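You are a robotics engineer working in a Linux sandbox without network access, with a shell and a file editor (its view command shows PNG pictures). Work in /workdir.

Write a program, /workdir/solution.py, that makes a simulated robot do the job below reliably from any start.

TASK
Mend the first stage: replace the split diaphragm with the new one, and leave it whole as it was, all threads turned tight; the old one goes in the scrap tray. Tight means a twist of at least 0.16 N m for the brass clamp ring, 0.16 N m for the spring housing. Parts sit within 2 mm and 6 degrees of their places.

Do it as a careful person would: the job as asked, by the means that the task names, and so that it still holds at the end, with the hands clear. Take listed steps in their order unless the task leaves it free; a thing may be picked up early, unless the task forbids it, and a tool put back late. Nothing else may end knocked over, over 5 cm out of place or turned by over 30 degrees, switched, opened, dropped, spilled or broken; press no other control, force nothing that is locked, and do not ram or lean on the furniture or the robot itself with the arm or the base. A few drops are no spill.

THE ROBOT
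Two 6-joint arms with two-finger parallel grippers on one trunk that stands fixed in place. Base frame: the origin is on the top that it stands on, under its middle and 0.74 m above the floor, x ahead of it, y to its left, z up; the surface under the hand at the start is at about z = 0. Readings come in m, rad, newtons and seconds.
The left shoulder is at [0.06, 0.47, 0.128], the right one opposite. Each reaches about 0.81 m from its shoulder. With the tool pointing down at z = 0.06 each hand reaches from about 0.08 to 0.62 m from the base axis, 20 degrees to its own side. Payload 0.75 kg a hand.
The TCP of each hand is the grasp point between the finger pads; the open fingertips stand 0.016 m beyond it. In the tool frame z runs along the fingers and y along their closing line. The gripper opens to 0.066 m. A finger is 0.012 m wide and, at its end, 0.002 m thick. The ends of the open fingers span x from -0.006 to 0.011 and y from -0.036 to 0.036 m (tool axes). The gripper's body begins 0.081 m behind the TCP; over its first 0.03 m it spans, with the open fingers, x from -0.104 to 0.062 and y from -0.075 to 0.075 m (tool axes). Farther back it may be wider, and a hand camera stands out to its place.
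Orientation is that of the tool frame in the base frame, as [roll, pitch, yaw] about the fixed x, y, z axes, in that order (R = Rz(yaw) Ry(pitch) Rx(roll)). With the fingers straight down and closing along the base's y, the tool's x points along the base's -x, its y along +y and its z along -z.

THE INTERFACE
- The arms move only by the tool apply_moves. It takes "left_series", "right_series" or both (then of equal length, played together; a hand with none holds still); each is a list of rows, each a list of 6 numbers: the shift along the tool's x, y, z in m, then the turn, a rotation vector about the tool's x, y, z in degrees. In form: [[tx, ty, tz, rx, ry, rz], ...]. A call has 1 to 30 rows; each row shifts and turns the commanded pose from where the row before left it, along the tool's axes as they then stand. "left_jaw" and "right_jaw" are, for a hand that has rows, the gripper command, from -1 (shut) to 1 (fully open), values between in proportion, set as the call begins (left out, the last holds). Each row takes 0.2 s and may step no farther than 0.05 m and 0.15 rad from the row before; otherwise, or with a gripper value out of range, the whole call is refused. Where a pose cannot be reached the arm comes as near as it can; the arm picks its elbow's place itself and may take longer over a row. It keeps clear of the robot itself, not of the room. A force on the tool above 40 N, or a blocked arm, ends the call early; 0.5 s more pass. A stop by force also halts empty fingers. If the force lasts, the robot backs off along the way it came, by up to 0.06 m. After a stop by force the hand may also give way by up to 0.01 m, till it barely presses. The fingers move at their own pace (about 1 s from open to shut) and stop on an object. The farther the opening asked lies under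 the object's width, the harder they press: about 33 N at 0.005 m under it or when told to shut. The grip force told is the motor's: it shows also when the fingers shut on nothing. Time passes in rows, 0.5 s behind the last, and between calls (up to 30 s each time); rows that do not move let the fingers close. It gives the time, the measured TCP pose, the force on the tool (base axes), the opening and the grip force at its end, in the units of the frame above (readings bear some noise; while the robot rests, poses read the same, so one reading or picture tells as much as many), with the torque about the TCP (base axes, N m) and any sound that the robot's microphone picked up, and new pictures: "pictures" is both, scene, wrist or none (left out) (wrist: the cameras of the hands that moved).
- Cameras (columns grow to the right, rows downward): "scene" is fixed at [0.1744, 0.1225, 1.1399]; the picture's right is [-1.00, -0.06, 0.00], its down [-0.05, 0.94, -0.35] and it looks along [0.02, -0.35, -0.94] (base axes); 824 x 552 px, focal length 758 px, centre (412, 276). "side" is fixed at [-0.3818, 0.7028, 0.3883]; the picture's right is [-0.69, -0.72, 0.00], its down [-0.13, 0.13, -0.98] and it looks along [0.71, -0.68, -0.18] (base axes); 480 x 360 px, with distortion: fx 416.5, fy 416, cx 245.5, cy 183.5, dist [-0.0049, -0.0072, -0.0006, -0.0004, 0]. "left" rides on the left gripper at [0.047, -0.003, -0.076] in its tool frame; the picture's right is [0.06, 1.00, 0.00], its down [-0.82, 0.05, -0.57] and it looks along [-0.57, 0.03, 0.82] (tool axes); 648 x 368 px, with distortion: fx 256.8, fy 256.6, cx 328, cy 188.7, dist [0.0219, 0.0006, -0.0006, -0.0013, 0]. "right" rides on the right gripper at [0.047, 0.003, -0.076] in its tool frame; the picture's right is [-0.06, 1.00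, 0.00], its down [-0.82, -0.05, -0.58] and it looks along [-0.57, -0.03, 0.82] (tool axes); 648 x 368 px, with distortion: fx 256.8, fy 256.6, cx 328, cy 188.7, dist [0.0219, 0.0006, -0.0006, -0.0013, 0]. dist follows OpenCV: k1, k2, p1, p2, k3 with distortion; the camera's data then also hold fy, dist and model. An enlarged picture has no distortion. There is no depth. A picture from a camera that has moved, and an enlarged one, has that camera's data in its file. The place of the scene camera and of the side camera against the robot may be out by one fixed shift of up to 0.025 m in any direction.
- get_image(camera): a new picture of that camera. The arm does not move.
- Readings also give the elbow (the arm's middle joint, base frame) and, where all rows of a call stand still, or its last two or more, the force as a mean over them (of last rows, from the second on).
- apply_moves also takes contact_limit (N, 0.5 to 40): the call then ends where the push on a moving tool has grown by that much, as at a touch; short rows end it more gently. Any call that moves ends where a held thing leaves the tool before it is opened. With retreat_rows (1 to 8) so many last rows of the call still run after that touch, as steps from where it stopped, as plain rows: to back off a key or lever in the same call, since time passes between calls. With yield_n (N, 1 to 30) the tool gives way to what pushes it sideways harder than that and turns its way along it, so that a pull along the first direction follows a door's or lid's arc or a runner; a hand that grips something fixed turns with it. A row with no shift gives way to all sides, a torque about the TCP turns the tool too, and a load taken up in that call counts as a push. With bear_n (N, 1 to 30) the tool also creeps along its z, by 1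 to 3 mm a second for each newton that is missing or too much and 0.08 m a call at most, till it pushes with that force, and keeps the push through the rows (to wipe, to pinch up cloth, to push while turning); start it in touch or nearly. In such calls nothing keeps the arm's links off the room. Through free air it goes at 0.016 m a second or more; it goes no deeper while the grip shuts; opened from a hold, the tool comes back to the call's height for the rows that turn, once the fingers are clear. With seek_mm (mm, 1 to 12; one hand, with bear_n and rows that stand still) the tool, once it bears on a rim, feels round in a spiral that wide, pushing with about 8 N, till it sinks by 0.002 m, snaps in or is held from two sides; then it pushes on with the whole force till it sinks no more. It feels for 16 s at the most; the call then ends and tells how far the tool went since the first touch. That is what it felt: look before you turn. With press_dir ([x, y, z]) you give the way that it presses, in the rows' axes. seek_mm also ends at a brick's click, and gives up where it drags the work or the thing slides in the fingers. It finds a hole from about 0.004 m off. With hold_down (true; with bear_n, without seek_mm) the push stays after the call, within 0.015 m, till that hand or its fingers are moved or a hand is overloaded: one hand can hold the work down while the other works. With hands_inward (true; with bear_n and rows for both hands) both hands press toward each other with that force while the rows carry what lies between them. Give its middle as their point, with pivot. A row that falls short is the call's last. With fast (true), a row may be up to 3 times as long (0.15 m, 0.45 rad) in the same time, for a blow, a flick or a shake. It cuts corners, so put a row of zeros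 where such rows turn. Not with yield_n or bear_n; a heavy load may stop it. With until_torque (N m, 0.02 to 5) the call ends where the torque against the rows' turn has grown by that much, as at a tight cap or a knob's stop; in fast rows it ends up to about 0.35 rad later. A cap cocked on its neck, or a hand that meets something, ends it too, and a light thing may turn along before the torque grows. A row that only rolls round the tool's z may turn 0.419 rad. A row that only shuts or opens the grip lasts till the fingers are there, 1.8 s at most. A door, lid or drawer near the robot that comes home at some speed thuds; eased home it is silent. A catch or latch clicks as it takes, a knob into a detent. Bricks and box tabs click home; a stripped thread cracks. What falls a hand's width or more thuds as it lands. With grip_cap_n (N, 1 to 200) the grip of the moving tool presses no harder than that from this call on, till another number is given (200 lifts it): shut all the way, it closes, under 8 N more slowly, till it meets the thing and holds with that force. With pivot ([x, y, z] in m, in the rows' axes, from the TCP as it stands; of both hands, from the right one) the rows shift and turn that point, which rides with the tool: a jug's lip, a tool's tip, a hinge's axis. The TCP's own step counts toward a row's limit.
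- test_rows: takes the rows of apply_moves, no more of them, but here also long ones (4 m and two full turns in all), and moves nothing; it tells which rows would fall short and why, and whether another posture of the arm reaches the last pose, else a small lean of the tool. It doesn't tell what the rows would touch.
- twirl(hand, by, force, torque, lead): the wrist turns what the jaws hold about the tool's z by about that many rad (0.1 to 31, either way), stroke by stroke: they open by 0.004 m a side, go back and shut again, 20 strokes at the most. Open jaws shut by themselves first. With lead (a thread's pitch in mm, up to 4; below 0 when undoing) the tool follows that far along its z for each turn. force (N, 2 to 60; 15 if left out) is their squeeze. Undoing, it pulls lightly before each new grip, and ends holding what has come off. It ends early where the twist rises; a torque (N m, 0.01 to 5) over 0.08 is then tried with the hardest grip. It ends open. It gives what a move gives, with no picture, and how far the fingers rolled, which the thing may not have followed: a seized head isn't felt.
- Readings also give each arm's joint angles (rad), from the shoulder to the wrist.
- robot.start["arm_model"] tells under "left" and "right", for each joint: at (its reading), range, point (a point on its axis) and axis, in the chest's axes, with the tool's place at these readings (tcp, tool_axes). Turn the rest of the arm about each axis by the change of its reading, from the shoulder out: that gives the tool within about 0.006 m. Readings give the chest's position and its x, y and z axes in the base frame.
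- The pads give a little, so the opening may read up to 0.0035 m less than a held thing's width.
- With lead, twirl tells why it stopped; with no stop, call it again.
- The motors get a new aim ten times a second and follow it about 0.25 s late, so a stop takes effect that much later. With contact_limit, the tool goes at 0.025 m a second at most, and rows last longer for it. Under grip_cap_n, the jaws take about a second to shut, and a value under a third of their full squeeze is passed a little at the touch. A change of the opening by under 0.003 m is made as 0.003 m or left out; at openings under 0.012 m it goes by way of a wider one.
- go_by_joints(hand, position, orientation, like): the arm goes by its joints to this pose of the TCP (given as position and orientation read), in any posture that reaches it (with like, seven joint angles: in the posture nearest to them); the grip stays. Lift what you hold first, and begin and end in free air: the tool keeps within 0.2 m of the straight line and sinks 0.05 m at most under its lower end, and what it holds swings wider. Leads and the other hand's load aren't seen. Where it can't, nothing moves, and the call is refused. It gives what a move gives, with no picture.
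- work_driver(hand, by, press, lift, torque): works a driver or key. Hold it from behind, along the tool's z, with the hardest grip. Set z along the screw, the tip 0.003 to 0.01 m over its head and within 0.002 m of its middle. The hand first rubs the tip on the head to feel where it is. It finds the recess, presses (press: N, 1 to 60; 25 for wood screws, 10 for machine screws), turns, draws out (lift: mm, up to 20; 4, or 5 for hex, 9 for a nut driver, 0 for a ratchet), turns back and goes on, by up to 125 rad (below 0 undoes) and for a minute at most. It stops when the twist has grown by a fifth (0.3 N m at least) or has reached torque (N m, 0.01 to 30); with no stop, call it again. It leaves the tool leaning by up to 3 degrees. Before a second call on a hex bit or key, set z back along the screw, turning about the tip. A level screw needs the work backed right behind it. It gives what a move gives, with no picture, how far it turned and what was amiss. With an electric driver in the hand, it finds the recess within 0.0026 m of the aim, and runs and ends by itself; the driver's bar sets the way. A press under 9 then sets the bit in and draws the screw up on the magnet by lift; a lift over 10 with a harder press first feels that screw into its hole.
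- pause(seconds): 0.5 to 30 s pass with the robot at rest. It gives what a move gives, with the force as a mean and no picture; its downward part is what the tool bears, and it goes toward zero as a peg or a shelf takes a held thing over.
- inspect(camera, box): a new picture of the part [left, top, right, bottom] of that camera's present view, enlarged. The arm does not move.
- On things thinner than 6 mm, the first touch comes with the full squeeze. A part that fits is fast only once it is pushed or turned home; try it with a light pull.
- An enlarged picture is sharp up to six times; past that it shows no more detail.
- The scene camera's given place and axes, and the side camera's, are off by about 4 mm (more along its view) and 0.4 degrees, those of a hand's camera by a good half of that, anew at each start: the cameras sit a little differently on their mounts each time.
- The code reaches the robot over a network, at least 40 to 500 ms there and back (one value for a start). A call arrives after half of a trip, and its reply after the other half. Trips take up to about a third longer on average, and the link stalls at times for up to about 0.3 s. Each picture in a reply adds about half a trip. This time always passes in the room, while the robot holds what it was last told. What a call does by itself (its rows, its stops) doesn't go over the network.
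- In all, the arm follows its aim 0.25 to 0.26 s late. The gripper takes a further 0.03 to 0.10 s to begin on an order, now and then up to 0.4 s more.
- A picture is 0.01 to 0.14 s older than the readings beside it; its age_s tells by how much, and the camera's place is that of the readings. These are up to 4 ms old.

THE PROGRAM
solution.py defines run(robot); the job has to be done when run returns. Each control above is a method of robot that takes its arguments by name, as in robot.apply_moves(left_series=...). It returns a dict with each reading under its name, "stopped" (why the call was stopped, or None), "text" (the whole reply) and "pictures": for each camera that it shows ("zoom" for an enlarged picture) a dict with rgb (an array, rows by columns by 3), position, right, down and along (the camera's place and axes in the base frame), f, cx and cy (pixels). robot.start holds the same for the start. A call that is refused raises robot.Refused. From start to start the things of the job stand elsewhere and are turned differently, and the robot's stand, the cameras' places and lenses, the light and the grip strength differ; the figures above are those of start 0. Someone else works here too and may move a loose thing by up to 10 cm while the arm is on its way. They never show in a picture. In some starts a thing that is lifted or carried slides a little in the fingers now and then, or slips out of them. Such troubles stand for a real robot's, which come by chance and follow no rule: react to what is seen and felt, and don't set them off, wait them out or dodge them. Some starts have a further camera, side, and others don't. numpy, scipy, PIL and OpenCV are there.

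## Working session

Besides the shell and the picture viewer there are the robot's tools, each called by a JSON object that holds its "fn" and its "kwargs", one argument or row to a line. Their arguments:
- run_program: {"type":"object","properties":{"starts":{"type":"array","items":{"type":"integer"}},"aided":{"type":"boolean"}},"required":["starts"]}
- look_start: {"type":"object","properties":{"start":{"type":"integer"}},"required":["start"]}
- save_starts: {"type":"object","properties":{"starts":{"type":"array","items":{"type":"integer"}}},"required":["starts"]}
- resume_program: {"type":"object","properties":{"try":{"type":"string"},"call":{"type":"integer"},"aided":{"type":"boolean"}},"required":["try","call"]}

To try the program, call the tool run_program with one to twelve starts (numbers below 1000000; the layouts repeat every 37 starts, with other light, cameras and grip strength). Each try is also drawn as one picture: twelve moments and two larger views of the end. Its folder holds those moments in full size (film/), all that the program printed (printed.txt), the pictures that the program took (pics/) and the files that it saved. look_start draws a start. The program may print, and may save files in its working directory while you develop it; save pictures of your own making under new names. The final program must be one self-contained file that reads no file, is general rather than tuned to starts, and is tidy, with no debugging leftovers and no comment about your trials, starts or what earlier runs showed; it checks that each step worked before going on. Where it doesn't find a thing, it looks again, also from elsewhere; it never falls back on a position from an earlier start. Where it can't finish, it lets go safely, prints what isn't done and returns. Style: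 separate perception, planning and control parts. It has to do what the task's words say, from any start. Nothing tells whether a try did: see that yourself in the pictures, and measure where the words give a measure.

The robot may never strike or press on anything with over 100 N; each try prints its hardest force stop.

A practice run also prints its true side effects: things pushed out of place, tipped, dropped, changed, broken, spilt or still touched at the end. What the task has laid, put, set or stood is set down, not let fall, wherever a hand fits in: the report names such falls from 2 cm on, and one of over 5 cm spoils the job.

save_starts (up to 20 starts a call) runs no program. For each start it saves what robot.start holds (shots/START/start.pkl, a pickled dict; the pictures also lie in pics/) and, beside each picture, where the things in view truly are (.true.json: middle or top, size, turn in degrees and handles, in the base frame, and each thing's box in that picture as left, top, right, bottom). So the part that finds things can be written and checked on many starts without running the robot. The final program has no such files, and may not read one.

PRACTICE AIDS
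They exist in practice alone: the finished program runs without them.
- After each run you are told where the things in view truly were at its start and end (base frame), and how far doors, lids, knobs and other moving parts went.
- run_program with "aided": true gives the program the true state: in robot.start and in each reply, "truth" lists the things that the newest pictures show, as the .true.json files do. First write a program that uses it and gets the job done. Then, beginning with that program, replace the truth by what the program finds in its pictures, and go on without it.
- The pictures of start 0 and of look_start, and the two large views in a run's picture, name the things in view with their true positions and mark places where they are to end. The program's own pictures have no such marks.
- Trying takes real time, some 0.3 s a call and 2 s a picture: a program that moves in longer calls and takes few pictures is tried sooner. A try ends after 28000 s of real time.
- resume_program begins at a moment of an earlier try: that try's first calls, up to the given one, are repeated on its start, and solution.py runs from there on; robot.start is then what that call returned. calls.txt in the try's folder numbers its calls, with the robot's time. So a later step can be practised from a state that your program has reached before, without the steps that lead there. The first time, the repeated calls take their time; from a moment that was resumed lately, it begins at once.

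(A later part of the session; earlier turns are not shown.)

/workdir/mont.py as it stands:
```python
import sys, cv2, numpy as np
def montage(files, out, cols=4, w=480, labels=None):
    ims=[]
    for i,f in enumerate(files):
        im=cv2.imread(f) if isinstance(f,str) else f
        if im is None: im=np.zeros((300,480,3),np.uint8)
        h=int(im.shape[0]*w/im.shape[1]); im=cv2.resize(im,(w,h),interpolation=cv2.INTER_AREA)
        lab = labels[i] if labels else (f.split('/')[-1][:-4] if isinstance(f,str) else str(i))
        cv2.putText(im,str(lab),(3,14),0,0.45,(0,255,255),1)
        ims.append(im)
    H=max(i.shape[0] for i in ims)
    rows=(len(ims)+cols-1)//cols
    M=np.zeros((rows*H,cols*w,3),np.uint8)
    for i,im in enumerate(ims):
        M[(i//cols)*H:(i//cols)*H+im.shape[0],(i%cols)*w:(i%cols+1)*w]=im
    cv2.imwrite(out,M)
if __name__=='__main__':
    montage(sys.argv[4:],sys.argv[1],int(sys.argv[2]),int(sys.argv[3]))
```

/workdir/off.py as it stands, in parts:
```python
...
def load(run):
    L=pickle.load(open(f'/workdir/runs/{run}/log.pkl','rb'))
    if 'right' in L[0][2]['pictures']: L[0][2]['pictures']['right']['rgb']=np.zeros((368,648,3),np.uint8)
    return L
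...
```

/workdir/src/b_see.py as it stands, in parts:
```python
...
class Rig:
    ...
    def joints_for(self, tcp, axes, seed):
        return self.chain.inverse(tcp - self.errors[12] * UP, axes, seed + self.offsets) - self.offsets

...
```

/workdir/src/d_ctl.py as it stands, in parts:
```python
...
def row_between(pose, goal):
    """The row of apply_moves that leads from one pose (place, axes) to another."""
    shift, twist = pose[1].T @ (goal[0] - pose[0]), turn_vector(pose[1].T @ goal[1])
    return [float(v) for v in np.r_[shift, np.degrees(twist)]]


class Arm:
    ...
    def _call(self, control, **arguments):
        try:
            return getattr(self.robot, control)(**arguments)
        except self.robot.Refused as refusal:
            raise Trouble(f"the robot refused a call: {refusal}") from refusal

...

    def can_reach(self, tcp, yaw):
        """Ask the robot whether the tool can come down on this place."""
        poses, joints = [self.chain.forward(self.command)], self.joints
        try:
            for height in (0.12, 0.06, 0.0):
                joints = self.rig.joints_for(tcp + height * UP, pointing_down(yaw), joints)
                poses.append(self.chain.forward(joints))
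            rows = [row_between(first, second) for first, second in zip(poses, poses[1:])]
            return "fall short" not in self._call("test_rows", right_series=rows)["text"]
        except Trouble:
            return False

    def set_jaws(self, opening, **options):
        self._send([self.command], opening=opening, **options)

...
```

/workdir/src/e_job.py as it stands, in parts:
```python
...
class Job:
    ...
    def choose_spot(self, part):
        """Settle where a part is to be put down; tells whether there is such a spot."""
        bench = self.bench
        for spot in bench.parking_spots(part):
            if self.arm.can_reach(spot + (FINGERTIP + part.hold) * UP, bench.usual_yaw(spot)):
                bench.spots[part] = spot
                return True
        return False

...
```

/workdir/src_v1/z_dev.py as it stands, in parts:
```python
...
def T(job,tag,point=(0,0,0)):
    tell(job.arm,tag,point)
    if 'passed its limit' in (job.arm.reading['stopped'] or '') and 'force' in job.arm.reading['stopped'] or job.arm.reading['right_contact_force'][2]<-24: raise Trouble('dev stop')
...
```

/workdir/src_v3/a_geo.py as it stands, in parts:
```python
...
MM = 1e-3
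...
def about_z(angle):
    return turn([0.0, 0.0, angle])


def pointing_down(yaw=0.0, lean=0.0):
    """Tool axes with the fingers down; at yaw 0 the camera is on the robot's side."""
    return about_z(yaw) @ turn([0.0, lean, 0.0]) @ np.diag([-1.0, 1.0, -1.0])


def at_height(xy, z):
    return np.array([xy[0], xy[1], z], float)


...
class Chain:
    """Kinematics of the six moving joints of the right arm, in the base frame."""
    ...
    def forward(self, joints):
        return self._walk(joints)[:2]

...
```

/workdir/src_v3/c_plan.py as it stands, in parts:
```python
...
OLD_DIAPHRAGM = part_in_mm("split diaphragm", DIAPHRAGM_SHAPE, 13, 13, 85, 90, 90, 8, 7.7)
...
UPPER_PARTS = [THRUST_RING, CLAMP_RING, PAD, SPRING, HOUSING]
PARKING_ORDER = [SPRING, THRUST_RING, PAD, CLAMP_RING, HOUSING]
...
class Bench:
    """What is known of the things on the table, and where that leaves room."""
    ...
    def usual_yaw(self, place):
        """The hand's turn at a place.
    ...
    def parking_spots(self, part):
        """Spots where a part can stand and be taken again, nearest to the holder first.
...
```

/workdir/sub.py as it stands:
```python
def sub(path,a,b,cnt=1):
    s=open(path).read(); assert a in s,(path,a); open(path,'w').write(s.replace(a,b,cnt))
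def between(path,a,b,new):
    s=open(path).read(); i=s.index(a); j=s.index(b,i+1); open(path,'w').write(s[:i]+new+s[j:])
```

View /workdir/runs/029_start16/film.png

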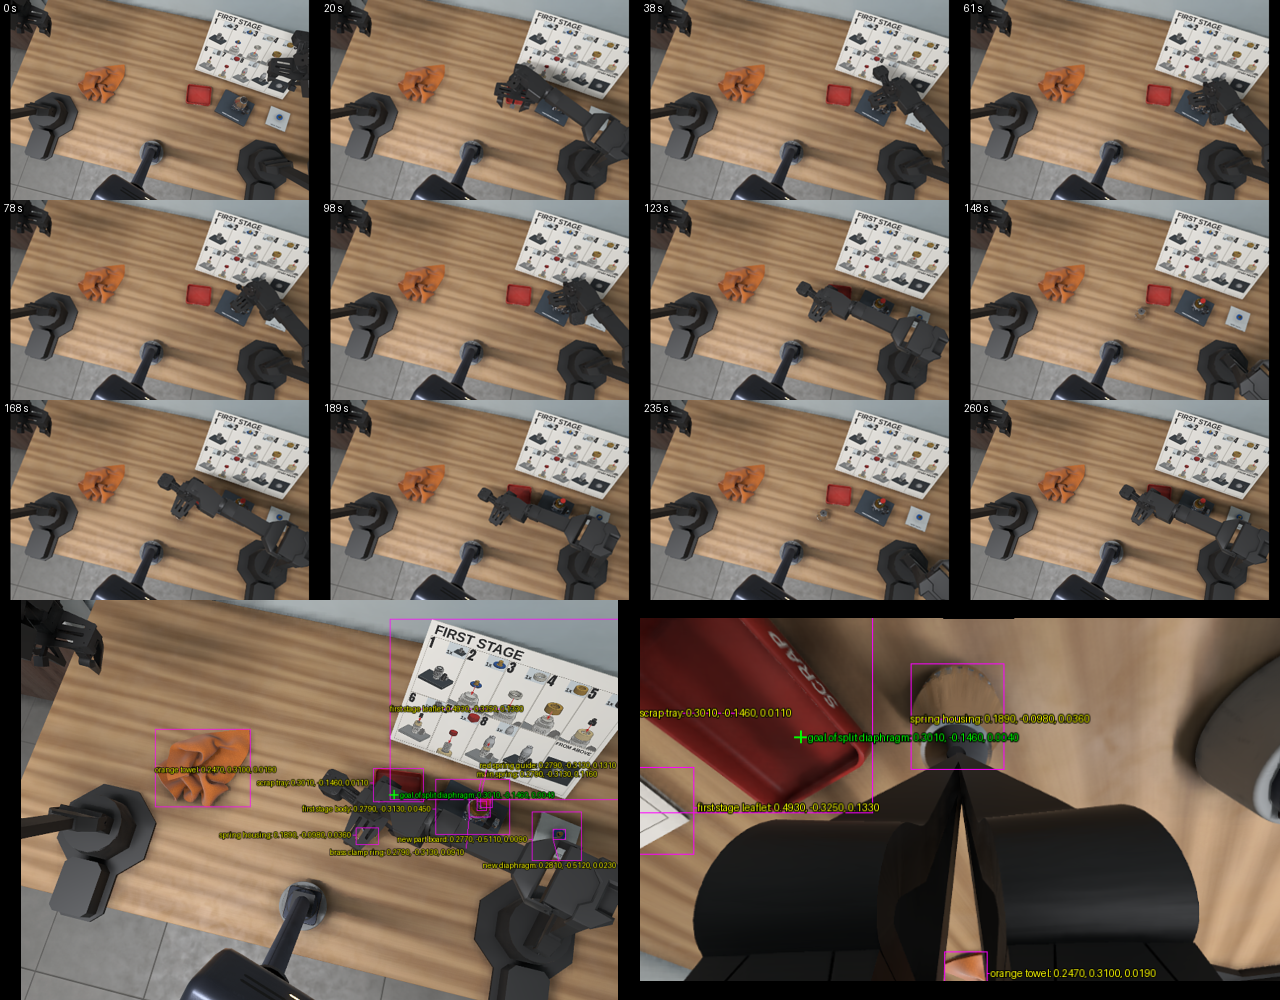

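```bash
cd /workdir && for d in 022_start13 027_start10 028_start18; do echo "--- $d"; n=$(grep -n "left the tool" runs/$d/out.txt | head -1 | cut -d: -f1); sed -n "$((n-4)),$((n+5))p" runs/$d/out.txt | cut -c1-230; done; python3 - <<'E'
import pickle
for d in ['022_start13','027_start10','028_start18','029_start16']:
    L=pickle.load(open(f'runs/{d}/log.pkl','rb'))
    for i,(n,k,r) in enumerate(L):
        if r.get('stopped') and 'left the tool' in r['stopped']:
            print(d,i,len(k['right_series']),[[round(v,3) for v in row] for row in k['right_series']][:5], r['right_grasp_force'], r['text'][-200:].replace('\n',' | ')[-120:])
            for j in range(i,min(i+12,len(L))):
                t=[(t['name'],t['centre'],t['tilt']) for t in L[j][2].get('truth',[]) or [] if t['name'] in('spring housing','brass clamp ring')]
                if t: print('   ',j,t)
E
```

```text
--- 022_start13
#404 grip.approach.step t=566 tips=[160.3 -98.6  12.2] tilt=[-0.2  0.4] j6=0.04 F=[-1, -3, 2] Tz=0.07 w=61.6 
#405 pick.grip.relax t=568 tips=[160.1 -99.   12.2] tilt=[-0.3  0.4] j6=0.04 F=[-1, -3, 0] Tz=-0.08 w=47.6 
#406 put_on.pick.lift t=570 p=[ 159.3 -101.     7.5] tilt=[-1.2  0.7] j6=0.04 F=[1, 1, -8] Tz=0.06 w=47.6 
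#407 insert.go_over.travel t=571 p=[ 156.1 -104.3  157.9] tilt=[ 0.1 -0.1] j6=0.05 F=[0, 0, -7] Tz=-0.03 w=49.0 
#408 insert.go_over.travel t=572 p=[ 156.  -104.4  162. ] tilt=[ 0.6 -0.3] j6=0.11 F=[0, 0, 0] Tz=-0.04 w=0.0 heard: thud | stopped in row 1 (right hand): the held thing left the tool; the commanded pose is now the measured one
#409 insert.go_over.travel t=573 p=[ 156.  -104.4  162. ] tilt=[ 0.6 -0.3] j6=0.11 F=[1, -1, 1] Tz=-0.02 w=0.0 
Traceback (most recent call last):
  File "solution.py", line 1269, in run
    try: main(r)
         ~~~~^^^
--- 027_start10
#454 grip.approach.step t=668 tips=[222.  -60.8  16. ] tilt=[ 0.4 -0.1] j6=-0.06 F=[4, 9, -1] Tz=0.06 w=61.9 stops so far: 1, the hardest at 40 N
#455 grip.approach.step t=669 tips=[222.  -60.   15.9] tilt=[ 0.6 -0.2] j6=-0.06 F=[4, 6, -2] Tz=0.07 w=61.9 stops so far: 1, the hardest at 40 N
#456 pick.grip.relax t=671 tips=[222.4 -60.1  16.1] tilt=[ 0.6 -0.2] j6=-0.07 F=[0, -2, 0] Tz=0.01 w=47.9 stops so far: 1, the hardest at 40 N
#457 put_on.pick.lift t=673 p=[222.3 -59.7  14.5] tilt=[0.5 0. ] j6=-0.07 F=[0, 1, -9] Tz=-0.04 w=47.9 stops so far: 1, the hardest at 40 N
#458 lower_in.go_over.travel t=675 p=[220.  -60.2 156.1] tilt=[ 0.1 -0.1] j6=-0.06 F=[3, 6, 4] Tz=-0.01 w=0.0 stops so far: 1, the hardest at 40 N | stopped in row 5 (right hand): the held thing left the tool; the commanded pose i
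#459 lower_in.go_over.travel t=676 p=[220.  -60.3 156. ] tilt=[ 0.1 -0.1] j6=-0.06 F=[2, 6, 3] Tz=-0.01 w=0.0 stops so far: 1, the hardest at 40 N
Trying to fit the spring housing: it slipped out of the fingers.
== mark 459 trouble stage 12
#460 recover.recover.relax t=677 tips=[225.1 -59.3 172.1] tilt=[ 0.7 -0.2] j6=-0.05 F=[-1, -2, -4] Tz=0.02 w=14.1 stops so far: 1, the hardest at 40 N
#461 recover.rise.relax t=678 tips=[229.7 -58.9 175.9] tilt=[ 1.4 -0.1] j6=-0.04 F=[-1, -1, -5] Tz=0.04 w=14.1 stops so far: 1, the hardest at 40 N
--- 028_start18
#278 grip.approach.step t=410 tips=[ 211.5 -159.8    6.1] tilt=[-0.2 -0.1] j6=0.00 F=[1, 1, 5] Tz=0.07 w=52.1 
#279 grip.approach.step t=412 tips=[ 211.7 -159.8    1.9] tilt=[-0.1 -0.1] j6=0.00 F=[1, 2, 4] Tz=0.02 w=52.1 
#280 pick.grip.relax t=413 tips=[ 210.5 -159.7    2. ] tilt=[-0.   0.1] j6=-0.01 F=[-1, -2, 0] Tz=0.0 w=38.1 
#281 put_on.pick.lift t=415 p=[ 210.6 -160.1   11.2] tilt=[-0.2  0.2] j6=-0.00 F=[0, 1, -6] Tz=0.0 w=38.1 
#282 lower_in.go_over.travel t=417 p=[ 210.1 -159.9  107.7] tilt=[ 0.4 -0.1] j6=-0.00 F=[0, 0, 2] Tz=0.04 w=0.0 stopped in row 4 (right hand): the held thing left the tool; the commanded pose is now the measured one
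#283 lower_in.go_over.travel t=418 p=[ 210.1 -160.   107.6] tilt=[ 0.4 -0.1] j6=-0.00 F=[0, 2, 2] Tz=-0.01 w=0.0 
Trying to fit the clamp ring: it slipped out of the fingers.
== mark 283 trouble stage 9
#284 recover.recover.relax t=419 tips=[ 208.9 -157.   110.2] tilt=[0.9 0.4] j6=-0.01 F=[2, 6, 3] Tz=0.01 w=14.0 
#285 recover.rise.relax t=420 tips=[ 208.2 -155.9  110.2] tilt=[1.3 0.7] j6=-0.01 F=[2, 3, 2] Tz=0.04 w=14.0 
022_start13 408 14 [[0.0, 0.0, 0.0, 0.0, 0.0, 15.961], [0.0, 0.0, 0.0, 0.0, 0.0, 15.961], [0.0, 0.0, 0.0, 0.0, 0.0, 15.961], [-0.002, -0.02, 0.004, 0.117, 0.102, -0.04], [-0.001, -0.033, -0.001, -0.502, 0.009, 0.09]] 22.6  | heard: thud | stopped in row 1 (right hand): the held thing left the tool; the commanded pose is now the measured one
    408 [('spring housing', [0.143, 0.084, 0.023], 105)]
    409 [('spring housing', [0.143, 0.084, 0.023], 105)]
    410 [('spring housing', [0.143, 0.084, 0.023], 105)]
027_start10 458 5 [[0.0, 0.001, -0.018, -0.012, 0.066, 0.011], [0.001, 0.001, -0.036, -0.012, 0.129, -0.163], [0.001, 0.001, -0.036, 0.005, 0.13, -0.175], [0.001, 0.001, -0.036, 0.023, 0.131, -0.186], [0.001, 0.001, -0.018, 0.02, 0.066, -0.097]] 25.2 ardest at 40 N | stopped in row 5 (right hand): the held thing left the tool; the commanded pose is now the measured one
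    458 [('spring housing', [0.055, -0.083, 0.023], 105)]
    459 [('spring housing', [0.055, -0.083, 0.023], 105)]
    460 [('spring housing', [0.055, -0.083, 0.023], 105)]
    461 [('spring housing', [0.055, -0.083, 0.023], 105)]
    462 [('spring housing', [0.055, -0.083, 0.023], 105)]
    463 [('spring housing', [0.055, -0.083, 0.023], 105)]
    464 [('spring housing', [0.055, -0.083, 0.023], 105)]
    465 [('spring housing', [0.055, -0.083, 0.023], 105)]
    466 [('spring housing', [0.055, -0.083, 0.023], 105)]
    467 [('spring housing', [0.055, -0.083, 0.023], 105)]
    468 [('spring housing', [0.055, -0.083, 0.023], 105)]
    469 [('spring housing', [0.055, -0.083, 0.023], 105)]
028_start18 282 4 [[0.001, 0.002, -0.018, -0.091, -0.035, -0.285], [0.001, 0.002, -0.036, -0.13, -0.082, -0.267], [0.001, 0.002, -0.036, -0.108, -0.082, -0.291], [0.001, 0.001, -0.018, -0.041, -0.041, -0.151]] 23.6 .0, 0.0, 1.0]] | stopped in row 4 (right hand): the held thing left the tool; the commanded pose is now the measured one
    282 [('brass clamp ring', [0.208, -0.16, 0.009], 0), ('spring housing', [0.194, -0.078, 0.036], 0)]
    283 [('brass clamp ring', [0.208, -0.16, 0.009], 0), ('spring housing', [0.194, -0.078, 0.036], 0)]
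    284 [('brass clamp ring', [0.208, -0.16, 0.009], 0), ('spring housing', [0.194, -0.078, 0.036], 0)]
    285 [('brass clamp ring', [0.208, -0.16, 0.009], 0), ('spring housing', [0.194, -0.078, 0.036], 0)]
    286 [('brass clamp ring', [0.208, -0.16, 0.009], 0), ('spring housing', [0.194, -0.078, 0.036], 0)]
    287 [('brass clamp ring', [0.208, -0.16, 0.009], 0), ('spring housing', [0.194, -0.078, 0.036], 0)]
    288 [('brass clamp ring', [0.208, -0.16, 0.009], 0), ('spring housing', [0.194, -0.078, 0.036], 0)]
    289 [('brass clamp ring', [0.208, -0.16, 0.009], 0), ('spring housing', [0.194, -0.078, 0.036], 0)]
    290 [('brass clamp ring', [0.208, -0.16, 0.009], 0), ('spring housing', [0.194, -0.078, 0.036], 0)]
    291 [('brass clamp ring', [0.208, -0.16, 0.009], 0), ('spring housing', [0.194, -0.078, 0.036], 0)]
    292 [('brass clamp ring', [0.208, -0.16, 0.009], 0), ('spring housing', [0.194, -0.078, 0.036], 0)]
    293 [('brass clamp ring', [0.208, -0.16, 0.009], 0), ('spring housing', [0.194, -0.078, 0.036], 0)]
029_start16 136 3 [[0.001, -0.0, -0.013, -0.023, -0.337, -0.005], [0.002, 0.0, -0.026, -0.045, -0.674, -0.012], [0.001, 0.0, -0.013, -0.022, -0.337, -0.007]] 22.3 .0, 0.0, 1.0]] | stopped in row 3 (right hand): the held thing left the tool; the commanded pose is now the measured one
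    136 [('brass clamp ring', [0.279, -0.313, 0.091], 0), ('spring housing', [0.189, -0.098, 0.036], 0)]
    137 [('brass clamp ring', [0.279, -0.313, 0.091], 0), ('spring housing', [0.189, -0.098, 0.036], 0)]
    138 [('brass clamp ring', [0.279, -0.313, 0.091], 0), ('spring housing', [0.189, -0.098, 0.036], 0)]
```

```bash
cd /workdir && grep -h "mark.*stage 1$" -B3 runs/028_*/out.txt | head -0; python3 - <<'E'
from off import *
import io
class Un(pickle.Unpickler):
    def persistent_load(self,n): return n
for d in sorted(glob.glob('runs/028_*')):
    f=sorted(glob.glob(d+'/state_*.pkl'))[1]
    s=Un(open(f,'rb')).load()
    print(d[5:],(s['bench']['holder'][:2]*1e3).round(),(s['bench']['tray'][:2]*1e3).round(),{k[:9]:(v[:2]*1e3).round().astype(int).tolist() for k,v in s['bench']['spots'].items()})
E
cat > t18.py <<'E'
from off import *
from multiprocessing import Pool
L=load('023_start0'); ch=Chain(L[0][2])
orders={'cur':PARKING_ORDER,'rev':PARKING_ORDER[::-1]}
M=float(sys.argv[1])
def one(k):
    rng=np.random.default_rng(k); out={}
    a=rng.normal(0,0.04); R=about_z(a)[:2,:2]; sh=ch.points[0][:2]; f=lambda p: R@(np.array(p)-sh)+sh
    holder=np.r_[f([rng.uniform(.26,.295),rng.uniform(-.352,-.295)]),1.57]; tray=np.r_[f([rng.uniform(.295,.355),rng.uniform(-.15,-.095)]),0]
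    def ok(s):
        s=R.T@(s[:2]-sh)+sh-[M,0]
        return s[0]>0.116 and not(s[0]<0.15 and s[1]>-0.16) and not(s[0]<0.16 and s[1]>-0.11) and not(s[0]<0.19 and s[1]>-0.065) and s[1]<0.05 and (s[0]<0.28 or s[1]<0.02)
    for n,order in orders.items():
        b=Bench(ch.points[0]); b.holder=holder; b.tray=tray; b.spots[OLD_DIAPHRAGM]=at_height(b.tray,0.004)-[0.01,0,0]; bad=0
        for part in order:
            s=next((s for s in b.parking_spots(part) if ok(s)),None)
            if s is None: bad=1; break
            b.spots[part]=s
        out[n]=(bad,[b.spots.get(p,np.full(3,np.nan))[1] for p in UPPER_PARTS])
    return out
with Pool(8) as p: R=p.map(one,range(240))
for n in orders: print(n,sum(r[n][0] for r in R),'both',sum(r[n][0] and r['cur'][0] for r in R),np.nanmean([r[n][1] for r in R],axis=0))
E
python3 t18.py 0; python3 t18.py 0.008; nproc
```

```text
028_start1 [ 294. -359.] [ 329. -127.] {'split dia': [319, -127], 'spring wi': [160, -270], 'thrust ri': [180, -230], 'spring pa': [220, -190], 'clamp rin': [140, -170], 'spring ho': [200, -100]}
028_start13 [ 282. -358.] [ 326. -109.] {'split dia': [316, -109], 'spring wi': [260, -200], 'thrust ri': [140, -280], 'spring pa': [160, -240], 'clamp rin': [180, -200], 'spring ho': [200, -130]}
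028_start14 [ 278. -303.] [ 316. -147.] {'split dia': [306, -147], 'spring wi': [130, -240], 'thrust ri': [150, -180], 'spring pa': [190, -140], 'clamp rin': [190, -90], 'spring ho': [280, -50]}
028_start15 [ 292. -327.] [ 354. -101.] {'split dia': [344, -101], 'spring wi': [140, -280], 'thrust ri': [160, -230], 'spring pa': [260, -170], 'clamp rin': [180, -180], 'spring ho': [230, -100]}
028_start16 [ 293. -311.] [ 313. -142.] {'split dia': [303, -142], 'spring wi': [150, -240], 'thrust ri': [130, -280], 'spring pa': [170, -190], 'clamp rin': [180, -140], 'spring ho': [210, -80]}
028_start17 [ 273. -313.] [ 320. -135.] {'split dia': [310, -135], 'spring wi': [120, -270], 'thrust ri': [130, -220], 'spring pa': [150, -180], 'clamp rin': [180, -140], 'spring ho': [220, -70]}
028_start18 [ 290. -329.] [ 322. -115.] {'split dia': [312, -115], 'spring wi': [150, -250], 'thrust ri': [170, -200], 'spring pa': [120, -280], 'clamp rin': [210, -160], 'spring ho': [200, -80]}
028_start19 [ 279. -322.] [ 308. -144.] {'split dia': [298, -144], 'spring wi': [130, -260], 'thrust ri': [150, -210], 'spring pa': [190, -160], 'clamp rin': [180, -110], 'spring ho': [270, -50]}
028_start2 [ 282. -313.] [ 320. -135.] {'split dia': [310, -135], 'spring wi': [140, -240], 'thrust ri': [120, -280], 'spring pa': [150, -190], 'clamp rin': [180, -150], 'spring ho': [200, -80]}
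028_start5 [ 293. -335.] [ 331. -136.] {'split dia': [321, -136], 'spring wi': [150, -260], 'thrust ri': [170, -220], 'spring pa': [210, -170], 'clamp rin': [200, -110], 'spring ho': [260, -50]}
028_start8 [ 281. -312.] [ 322. -146.] {'split dia': [312, -146], 'spring wi': [130, -260], 'thrust ri': [150, -200], 'spring pa': [190, -150], 'clamp rin': [190, -100], 'spring ho': [280, -50]}
028_start9 [ 296. -324.] [ 352. -113.] {'split dia': [342, -113], 'spring wi': [150, -260], 'thrust ri': [170, -210], 'spring pa': [210, -160], 'clamp rin': [210, -110], 'spring ho': [250, -50]}
cur 1 both 1 [-0.208 -0.122 -0.167 -0.251 -0.06 ]
rev 0 both 0 [-0.07  -0.157 -0.114 -0.037 -0.255]
cur 1 both 1 [-0.2   -0.112 -0.162 -0.244 -0.052]
rev 0 both 0 [-0.059 -0.151 -0.107 -0.027 -0.247]
2
```

```bash
cd /workdir && python3 - <<'E'
from sub import *
between('src/d_ctl.py','    def can_reach(','    def set_jaws(','''    def can_reach(self, tcp, yaw, margin=0.0):
        """Ask the robot whether the tool can come down on this place, also if it is by a margin nearer the trunk."""
        poses, joints = [self.chain.forward(self.command)], self.joints
        try:
            for nearer, height in ((margin, 0.18), (margin, 0.12), (margin, 0.06), (margin, 0.0), (0.0, 0.0)):
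                joints = self.rig.joints_for(tcp + [-nearer, 0.0, height], pointing_down(yaw), joints)
                poses.append(self.chain.forward(joints))
            rows = [row_between(first, second) for first, second in zip(poses, poses[1:])]
            return "fall short" not in self._call("test_rows", right_series=rows)["text"]
        except Trouble:
            return False

''')
sub('src/e_job.py',"bench.usual_yaw(spot)):\n                bench.spots[part] = spot","bench.usual_yaw(spot), 8 * MM):\n                bench.spots[part] = spot")
E
./mk.sh e20.py
```

```text
(no output)
```

{"fn": "run_program", "kwargs": {
  "starts": [9,15,17,37,40,41,44,47,49,50,53,56],
  "aided": true
}}

```text
start 9: the program ran to its end; ended at 656 s after 472 calls; force stops 0; side effects: none; picture: runs/030_start9/film.png
truly, at the start (base frame, m): first stage body middle [0.283, -0.315, 0.045], turned -127.0 degrees; new diaphragm middle [0.312, -0.487, 0.023], turned -98.0 degrees; spring housing middle [0.283, -0.315, 0.108], turned -127.0 degrees; reducer scrap top [0.332, -0.103, 0.004], turned -80.0 degrees; first stage leaflet middle [0.503, -0.316, 0.133], turned -91.0 degrees; new part board middle [0.308, -0.487, 0.009], turned -98.0 degrees; orange towel middle [0.248, 0.31, 0.019], its own corners [[0.218, 0.262, 0.003], [0.162, 0.346, 0.003], [0.197, 0.359, 0.04], [0.371, 0.225, 0.003]], 36% lying open; scrap tray middle [0.332, -0.103, 0.011], turned -80.0 degrees
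truly, at the end (base frame, m): first stage body middle [0.282, -0.315, 0.045], turned -126.0 degrees; new diaphragm middle [0.283, -0.315, 0.091], turned 26.0 degrees; spring housing middle [0.282, -0.315, 0.108], turned 113.0 degrees; split diaphragm middle [0.32, -0.105, 0.01], turned -69.0 degrees; reducer scrap top [0.332, -0.104, 0.004], turned -80.0 degrees; first stage leaflet middle [0.503, -0.316, 0.133], turned -91.0 degrees; new part board middle [0.308, -0.487, 0.009], turned -98.0 degrees; orange towel middle [0.248, 0.31, 0.019], its own corners [[0.218, 0.262, 0.003], [0.162, 0.346, 0.003], [0.197, 0.359, 0.04], [0.371, 0.225, 0.003]], 36% lying open; scrap tray middle [0.332, -0.104, 0.011], turned -80.0 degrees

start 15: the program ran to its end; ended at 706 s after 471 calls; force stops 0; side effects: none; picture: runs/030_start15/film.png
truly, at the start (base frame, m): first stage body middle [0.289, -0.328, 0.045], turned -80.0 degrees; new diaphragm middle [0.249, -0.497, 0.023], turned -67.0 degrees; spring housing middle [0.289, -0.328, 0.108], turned -80.0 degrees; reducer scrap top [0.35, -0.103, 0.004], turned -92.0 degrees; first stage leaflet middle [0.499, -0.407, 0.133], turned -83.0 degrees; new part board middle [0.245, -0.498, 0.009], turned -67.0 degrees; orange towel middle [0.247, 0.31, 0.019], its own corners [[0.218, 0.262, 0.003], [0.162, 0.346, 0.003], [0.197, 0.359, 0.04], [0.371, 0.226, 0.003]], 36% lying open; scrap tray middle [0.35, -0.103, 0.011], turned -92.0 degrees
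truly, at the end (base frame, m): first stage body middle [0.29, -0.328, 0.045], turned -80.0 degrees; new diaphragm middle [0.29, -0.328, 0.091], turned -28.0 degrees; spring housing middle [0.29, -0.328, 0.108], turned 158.0 degrees; split diaphragm middle [0.338, -0.106, 0.01], turned -22.0 degrees; reducer scrap top [0.35, -0.104, 0.004], turned -92.0 degrees; first stage leaflet middle [0.499, -0.407, 0.133], turned -83.0 degrees; new part board middle [0.245, -0.499, 0.009], turned -67.0 degrees; scrap tray middle [0.35, -0.104, 0.011], turned -92.0 degrees; orange towel middle [0.247, 0.31, 0.019], its own corners [[0.218, 0.262, 0.003], [0.162, 0.346, 0.003], [0.197, 0.359, 0.04], [0.371, 0.226, 0.003]], 36% lying open

start 17: the program ran to its end; ended at 863 s after 488 calls; force stops 0; side effects: none; picture: runs/030_start17/film.png
truly, at the start (base frame, m): first stage body middle [0.264, -0.313, 0.045], turned -109.0 degrees; new diaphragm middle [0.264, -0.519, 0.023], turned -115.0 degrees; spring housing middle [0.264, -0.313, 0.108], turned -109.0 degrees; reducer scrap top [0.308, -0.137, 0.004], turned -93.0 degrees; orange towel middle [0.247, 0.31, 0.019], its own corners [[0.218, 0.262, 0.003], [0.162, 0.346, 0.003], [0.197, 0.359, 0.04], [0.371, 0.226, 0.003]], 36% lying open; first stage leaflet middle [0.484, -0.398, 0.133], turned -87.0 degrees; new part board middle [0.261, -0.517, 0.009], turned -115.0 degrees; scrap tray middle [0.308, -0.137, 0.011], turned -93.0 degrees
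truly, at the end (base frame, m): first stage body middle [0.264, -0.313, 0.045], turned -108.0 degrees; new diaphragm middle [0.263, -0.313, 0.091], turned 11.0 degrees; spring housing middle [0.264, -0.313, 0.108], turned 127.0 degrees; split diaphragm middle [0.297, -0.137, 0.01], turned -55.0 degrees; reducer scrap top [0.309, -0.136, 0.004], turned -93.0 degrees; first stage leaflet middle [0.484, -0.398, 0.133], turned -87.0 degrees; scrap tray middle [0.309, -0.136, 0.011], turned -93.0 degrees; new part board middle [0.26, -0.517, 0.009], turned -115.0 degrees; orange towel middle [0.247, 0.31, 0.019], its own corners [[0.218, 0.262, 0.003], [0.162, 0.346, 0.003], [0.197, 0.359, 0.04], [0.371, 0.226, 0.003]], 36% lying open

start 37: the program ran to its end; ended at 854 s after 556 calls; force stops 0; side effects: none; picture: runs/030_start37/film.png
truly, at the start (base frame, m): first stage body middle [0.273, -0.318, 0.045], turned -115.0 degrees; new diaphragm middle [0.281, -0.492, 0.023], turned -112.0 degrees; spring housing middle [0.273, -0.318, 0.108], turned -115.0 degrees; reducer scrap top [0.303, -0.118, 0.004], turned -102.0 degrees; first stage leaflet middle [0.485, -0.27, 0.133], turned -87.0 degrees; new part board middle [0.278, -0.49, 0.009], turned -112.0 degrees; orange towel middle [0.248, 0.31, 0.019], its own corners [[0.218, 0.262, 0.003], [0.162, 0.346, 0.003], [0.197, 0.359, 0.04], [0.371, 0.225, 0.003]], 36% lying open; scrap tray middle [0.303, -0.118, 0.011], turned -102.0 degrees
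truly, at the end (base frame, m): first stage body middle [0.272, -0.318, 0.045], turned -115.0 degrees; new diaphragm middle [0.272, -0.318, 0.091], turned 12.0 degrees; black spring pad middle [0.273, -0.318, 0.103], turned -115.0 degrees; main spring middle [0.274, -0.318, 0.116], turned -114.0 degrees; red spring guide middle [0.273, -0.317, 0.131], turned -114.0 degrees; brass clamp ring middle [0.272, -0.318, 0.091], turned 147.0 degrees; spring housing middle [0.133, -0.16, 0.023], turned 24.0 degrees; split diaphragm middle [0.293, -0.118, 0.01], turned -61.0 degrees; reducer scrap top [0.304, -0.118, 0.004], turned -102.0 degrees; orange towel middle [0.248, 0.31, 0.019], its own corners [[0.218, 0.262, 0.003], [0.162, 0.346, 0.003], [0.197, 0.359, 0.04], [0.371, 0.225, 0.003]], 36% lying open; first stage leaflet middle [0.485, -0.27, 0.133], turned -87.0 degrees; scrap tray middle [0.304, -0.118, 0.011], turned -102.0 degrees; new part board middle [0.278, -0.49, 0.009], turned -112.0 degrees

start 40: the program ran to its end; ended at 696 s after 473 calls; force stops 0; side effects: none; picture: runs/030_start40/film.png
truly, at the start (base frame, m): first stage body middle [0.285, -0.335, 0.045], turned -83.0 degrees; new diaphragm middle [0.308, -0.487, 0.023], turned -81.0 degrees; spring housing middle [0.285, -0.335, 0.108], turned -83.0 degrees; reducer scrap top [0.309, -0.127, 0.004], turned -87.0 degrees; first stage leaflet middle [0.505, -0.319, 0.133], turned -85.0 degrees; new part board middle [0.304, -0.487, 0.009], turned -81.0 degrees; orange towel middle [0.248, 0.31, 0.019], its own corners [[0.218, 0.262, 0.003], [0.162, 0.346, 0.003], [0.197, 0.359, 0.04], [0.371, 0.225, 0.003]], 36% lying open; scrap tray middle [0.309,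 -0.127, 0.011], turned -87.0 degrees
truly, at the end (base frame, m): first stage body middle [0.283, -0.335, 0.045], turned -82.0 degrees; new diaphragm middle [0.283, -0.334, 0.091], turned 36.0 degrees; spring housing middle [0.283, -0.335, 0.108], turned 154.0 degrees; split diaphragm middle [0.296, -0.127, 0.01], turned -22.0 degrees; reducer scrap top [0.309, -0.127, 0.004], turned -87.0 degrees; first stage leaflet middle [0.505, -0.319, 0.133], turned -85.0 degrees; new part board middle [0.304, -0.487, 0.009], turned -81.0 degrees; orange towel middle [0.248, 0.31, 0.019], its own corners [[0.218, 0.262, 0.003], [0.162, 0.346, 0.003], [0.197, 0.359, 0.04], [0.371, 0.225, 0.003]], 36% lying open; scrap tray middle [0.309, -0.127, 0.011], turned -87.0 degrees

start 41: the program ran to its end; ended at 704 s after 495 calls; force stops 0; side effects: none; picture: runs/030_start41/film.png
truly, at the start (base frame, m): first stage body middle [0.268, -0.306, 0.045], turned -88.0 degrees; new diaphragm middle [0.317, -0.534, 0.023], turned -112.0 degrees; spring housing middle [0.268, -0.306, 0.108], turned -88.0 degrees; reducer scrap top [0.315, -0.132, 0.004], turned -84.0 degrees; orange towel middle [0.247, 0.31, 0.019], its own corners [[0.218, 0.262, 0.003], [0.162, 0.346, 0.003], [0.197, 0.359, 0.04], [0.371, 0.226, 0.003]], 36% lying open; first stage leaflet middle [0.512, -0.342, 0.133], turned -83.0 degrees; new part board middle [0.313, -0.533, 0.009], turned -112.0 degrees; scrap tray middle [0.315, -0.132, 0.011], turned -84.0 degrees
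truly, at the end (base frame, m): first stage body middle [0.267, -0.306, 0.045], turned -87.0 degrees; new diaphragm middle [0.267, -0.305, 0.091], turned 15.0 degrees; spring housing middle [0.267, -0.306, 0.108], turned 150.0 degrees; split diaphragm middle [0.305, -0.13, 0.01], turned -34.0 degrees; reducer scrap top [0.316, -0.131, 0.004], turned -84.0 degrees; first stage leaflet middle [0.512, -0.342, 0.133], turned -83.0 degrees; scrap tray middle [0.316, -0.131, 0.011], turned -84.0 degrees; new part board middle [0.312, -0.533, 0.009], turned -112.0 degrees; orange towel middle [0.247, 0.31, 0.019], its own corners [[0.218, 0.262, 0.003], [0.162, 0.346, 0.003], [0.197, 0.359, 0.04], [0.371, 0.226, 0.003]], 36% lying open

start 44: the program ran to its end; ended at 629 s after 471 calls; force stops 0; side effects: none; picture: runs/030_start44/film.png
truly, at the start (base frame, m): first stage body middle [0.273, -0.298, 0.045], turned -99.0 degrees; new diaphragm middle [0.296, -0.514, 0.023], turned -59.0 degrees; spring housing middle [0.273, -0.298, 0.108], turned -99.0 degrees; reducer scrap top [0.31, -0.14, 0.004], turned -90.0 degrees; first stage leaflet middle [0.483, -0.296, 0.133], turned -95.0 degrees; new part board middle [0.292, -0.516, 0.009], turned -59.0 degrees; orange towel middle [0.247, 0.31, 0.019], its own corners [[0.218, 0.262, 0.003], [0.162, 0.346, 0.003], [0.197, 0.359, 0.04], [0.371, 0.226, 0.003]], 36% lying open; scrap tray middle [0.31, -0.14, 0.011], turned -90.0 degrees
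truly, at the end (base frame, m): first stage body middle [0.271, -0.298, 0.045], turned -98.0 degrees; new diaphragm middle [0.272, -0.297, 0.091], turned 67.0 degrees; spring housing middle [0.271, -0.298, 0.108], turned 139.0 degrees; split diaphragm middle [0.299, -0.138, 0.01], turned -46.0 degrees; reducer scrap top [0.31, -0.14, 0.004], turned -90.0 degrees; first stage leaflet middle [0.483, -0.296, 0.133], turned -95.0 degrees; scrap tray middle [0.31, -0.14, 0.011], turned -90.0 degrees; new part board middle [0.292, -0.516, 0.009], turned -59.0 degrees; orange towel middle [0.247, 0.31, 0.019], its own corners [[0.218, 0.262, 0.003], [0.162, 0.346, 0.003], [0.197, 0.359, 0.04], [0.371, 0.226, 0.003]], 36% lying open

start 47: the program ran to its end; ended at 696 s after 485 calls; force stops 0; side effects: none; picture: runs/030_start47/film.png
truly, at the start (base frame, m): first stage body middle [0.279, -0.309, 0.045], turned -96.0 degrees; new diaphragm middle [0.285, -0.506, 0.023], turned -102.0 degrees; spring housing middle [0.279, -0.309, 0.108], turned -96.0 degrees; reducer scrap top [0.306, -0.134, 0.004], turned -91.0 degrees; first stage leaflet middle [0.472, -0.287, 0.133], turned -91.0 degrees; new part board middle [0.281, -0.505, 0.009], turned -102.0 degrees; orange towel middle [0.247, 0.31, 0.019], its own corners [[0.218, 0.262, 0.003], [0.162, 0.346, 0.003], [0.197, 0.359, 0.04], [0.371, 0.226, 0.003]], 36% lying open; scrap tray middle [0.306, -0.134, 0.011], turned -91.0 degrees
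truly, at the end (base frame, m): first stage body middle [0.277, -0.308, 0.045], turned -95.0 degrees; new diaphragm middle [0.277, -0.307, 0.091], turned 22.0 degrees; spring housing middle [0.277, -0.308, 0.108], turned 140.0 degrees; split diaphragm middle [0.3, -0.135, 0.01], turned -41.0 degrees; reducer scrap top [0.308, -0.132, 0.004], turned -91.0 degrees; first stage leaflet middle [0.472, -0.287, 0.133], turned -91.0 degrees; scrap tray middle [0.308, -0.132, 0.011], turned -91.0 degrees; new part board middle [0.281, -0.505, 0.009], turned -102.0 degrees; orange towel middle [0.247, 0.31, 0.019], its own corners [[0.218, 0.262, 0.003], [0.162, 0.346, 0.003], [0.197, 0.359, 0.04], [0.371, 0.226, 0.003]], 36% lying open

start 49: the program ran to its end; ended at 636 s after 638 calls; force stops 0; side effects: none; picture: runs/030_start49/film.png
truly, at the start (base frame, m): first stage body middle [0.271, -0.309, 0.045], turned -69.0 degrees; new diaphragm middle [0.304, -0.534, 0.023], turned -108.0 degrees; spring housing middle [0.271, -0.309, 0.108], turned -69.0 degrees; reducer scrap top [0.306, -0.128, 0.004], turned -91.0 degrees; first stage leaflet middle [0.48, -0.307, 0.133], turned -89.0 degrees; orange towel middle [0.248, 0.31, 0.019], its own corners [[0.218, 0.262, 0.003], [0.162, 0.346, 0.003], [0.197, 0.359, 0.04], [0.371, 0.225, 0.003]], 36% lying open; scrap tray middle [0.306, -0.128, 0.011], turned -91.0 degrees; new part board middle [0.3, -0.533, 0.009], turned -108.0 degrees
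truly, at the end (base frame, m): first stage body middle [0.268, -0.308, 0.045], turned -67.0 degrees; new diaphragm middle [0.268, -0.308, 0.091], turned 19.0 degrees; white thrust ring middle [0.268, -0.308, 0.092], turned -66.0 degrees; black spring pad middle [0.117, -0.182, 0.009], turned -37.0 degrees; main spring middle [0.123, -0.255, 0.014], turned -30.0 degrees; red spring guide middle [0.123, -0.255, 0.03], turned -30.0 degrees; brass clamp ring middle [0.268, -0.308, 0.091], turned -163.0 degrees; spring housing middle [0.218, -0.045, 0.036], turned -156.0 degrees; split diaphragm middle [0.295, -0.127, 0.01], turned -17.0 degrees; reducer scrap top [0.307, -0.127, 0.004], turned -91.0 degrees; first stage leaflet middle [0.48, -0.307, 0.133], turned -89.0 degrees; orange towel middle [0.248, 0.31, 0.019], its own corners [[0.218, 0.262, 0.003], [0.162, 0.346, 0.003], [0.197, 0.359, 0.04], [0.371, 0.225, 0.003]], 36% lying open; scrap tray middle [0.307, -0.127, 0.011], turned -91.0 degrees; new part board middle [0.3, -0.533, 0.009], turned -108.0 degrees

start 50: the program ran to its end; ended at 704 s after 479 calls; force stops 0; side effects: none; picture: runs/030_start50/film.png
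truly, at the start (base frame, m): first stage body middle [0.269, -0.35, 0.045], turned -92.0 degrees; new diaphragm middle [0.268, -0.508, 0.023], turned -81.0 degrees; spring housing middle [0.269, -0.35, 0.108], turned -92.0 degrees; reducer scrap top [0.307, -0.1, 0.004], turned -86.0 degrees; first stage leaflet middle [0.479, -0.38, 0.133], turned -93.0 degrees; new part board middle [0.264, -0.508, 0.009], turned -81.0 degrees; orange towel middle [0.247, 0.31, 0.019], its own corners [[0.218, 0.262, 0.003], [0.162, 0.346, 0.003], [0.197, 0.359, 0.04], [0.371, 0.226, 0.003]], 36% lying open; scrap tray middle [0.307, -0.1, 0.011], turned -86.0 degrees
truly, at the end (base frame, m): first stage body middle [0.269, -0.35, 0.045], turned -92.0 degrees; new diaphragm middle [0.269, -0.349, 0.091], turned 36.0 degrees; spring housing middle [0.269, -0.35, 0.108], turned 147.0 degrees; split diaphragm middle [0.296, -0.1, 0.01], turned -29.0 degrees; reducer scrap top [0.307, -0.1, 0.004], turned -86.0 degrees; first stage leaflet middle [0.479, -0.38, 0.133], turned -93.0 degrees; new part board middle [0.264, -0.508, 0.009], turned -81.0 degrees; scrap tray middle [0.307, -0.1, 0.011], turned -86.0 degrees; orange towel middle [0.247, 0.31, 0.019], its own corners [[0.218, 0.262, 0.003], [0.162, 0.346, 0.003], [0.197, 0.359, 0.04], [0.371, 0.226, 0.003]], 36% lying open

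start 53: the program ran to its end; ended at 660 s after 489 calls; force stops 0; side effects: none; picture: runs/030_start53/film.png
truly, at the start (base frame, m): first stage body middle [0.28, -0.314, 0.045], turned -106.0 degrees; new diaphragm middle [0.281, -0.512, 0.023], turned -100.0 degrees; spring housing middle [0.28, -0.314, 0.108], turned -106.0 degrees; reducer scrap top [0.301, -0.146, 0.004], turned -84.0 degrees; first stage leaflet middle [0.493, -0.325, 0.133], turned -97.0 degrees; new part board middle [0.277, -0.511, 0.009], turned -100.0 degrees; orange towel middle [0.248, 0.31, 0.019], its own corners [[0.218, 0.262, 0.003], [0.162, 0.346, 0.003], [0.197, 0.359, 0.04], [0.371, 0.225, 0.003]], 36% lying open; scrap tray middle [0.301, -0.146, 0.011], turned -84.0 degrees
truly, at the end (base frame, m): first stage body middle [0.279, -0.313, 0.045], turned -105.0 degrees; new diaphragm middle [0.279, -0.313, 0.091], turned 24.0 degrees; spring housing middle [0.279, -0.313, 0.108], turned 126.0 degrees; split diaphragm middle [0.289, -0.145, 0.01], turned -50.0 degrees; reducer scrap top [0.301, -0.146, 0.004], turned -84.0 degrees; first stage leaflet middle [0.493, -0.325, 0.133], turned -97.0 degrees; scrap tray middle [0.301, -0.146, 0.011], turned -84.0 degrees; new part board middle [0.276, -0.511, 0.009], turned -100.0 degrees; orange towel middle [0.248, 0.31, 0.019], its own corners [[0.218, 0.262, 0.003], [0.162, 0.346, 0.003], [0.197, 0.359, 0.04], [0.371, 0.225, 0.003]], 36% lying open

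start 56: the program ran to its end; ended at 672 s after 492 calls; force stops 0; side effects: none; picture: runs/030_start56/film.png
truly, at the start (base frame, m): first stage body middle [0.28, -0.325, 0.045], turned -81.0 degrees; new diaphragm middle [0.284, -0.515, 0.023], turned -93.0 degrees; spring housing middle [0.28, -0.325, 0.108], turned -81.0 degrees; reducer scrap top [0.311, -0.146, 0.004], turned -85.0 degrees; first stage leaflet middle [0.485, -0.339, 0.133], turned -89.0 degrees; orange towel middle [0.247, 0.31, 0.019], its own corners [[0.218, 0.262, 0.003], [0.162, 0.346, 0.003], [0.197, 0.359, 0.04], [0.371, 0.226, 0.003]], 36% lying open; new part board middle [0.28, -0.515, 0.009], turned -93.0 degrees; scrap tray middle [0.311, -0.146, 0.011], turned -85.0 degrees
truly, at the end (base frame, m): first stage body middle [0.28, -0.324, 0.045], turned -82.0 degrees; new diaphragm middle [0.28, -0.325, 0.091], turned 29.0 degrees; spring housing middle [0.28, -0.324, 0.108], turned 157.0 degrees; split diaphragm middle [0.297, -0.146, 0.01], turned -26.0 degrees; reducer scrap top [0.311, -0.146, 0.004], turned -84.0 degrees; first stage leaflet middle [0.485, -0.339, 0.133], turned -89.0 degrees; scrap tray middle [0.311, -0.146, 0.011], turned -84.0 degrees; new part board middle [0.279, -0.515, 0.009], turned -93.0 degrees; orange towel middle [0.247, 0.31, 0.019], its own corners [[0.218, 0.262, 0.003], [0.162, 0.346, 0.003], [0.197, 0.359, 0.04], [0.371, 0.226, 0.003]], 36% lying open
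```

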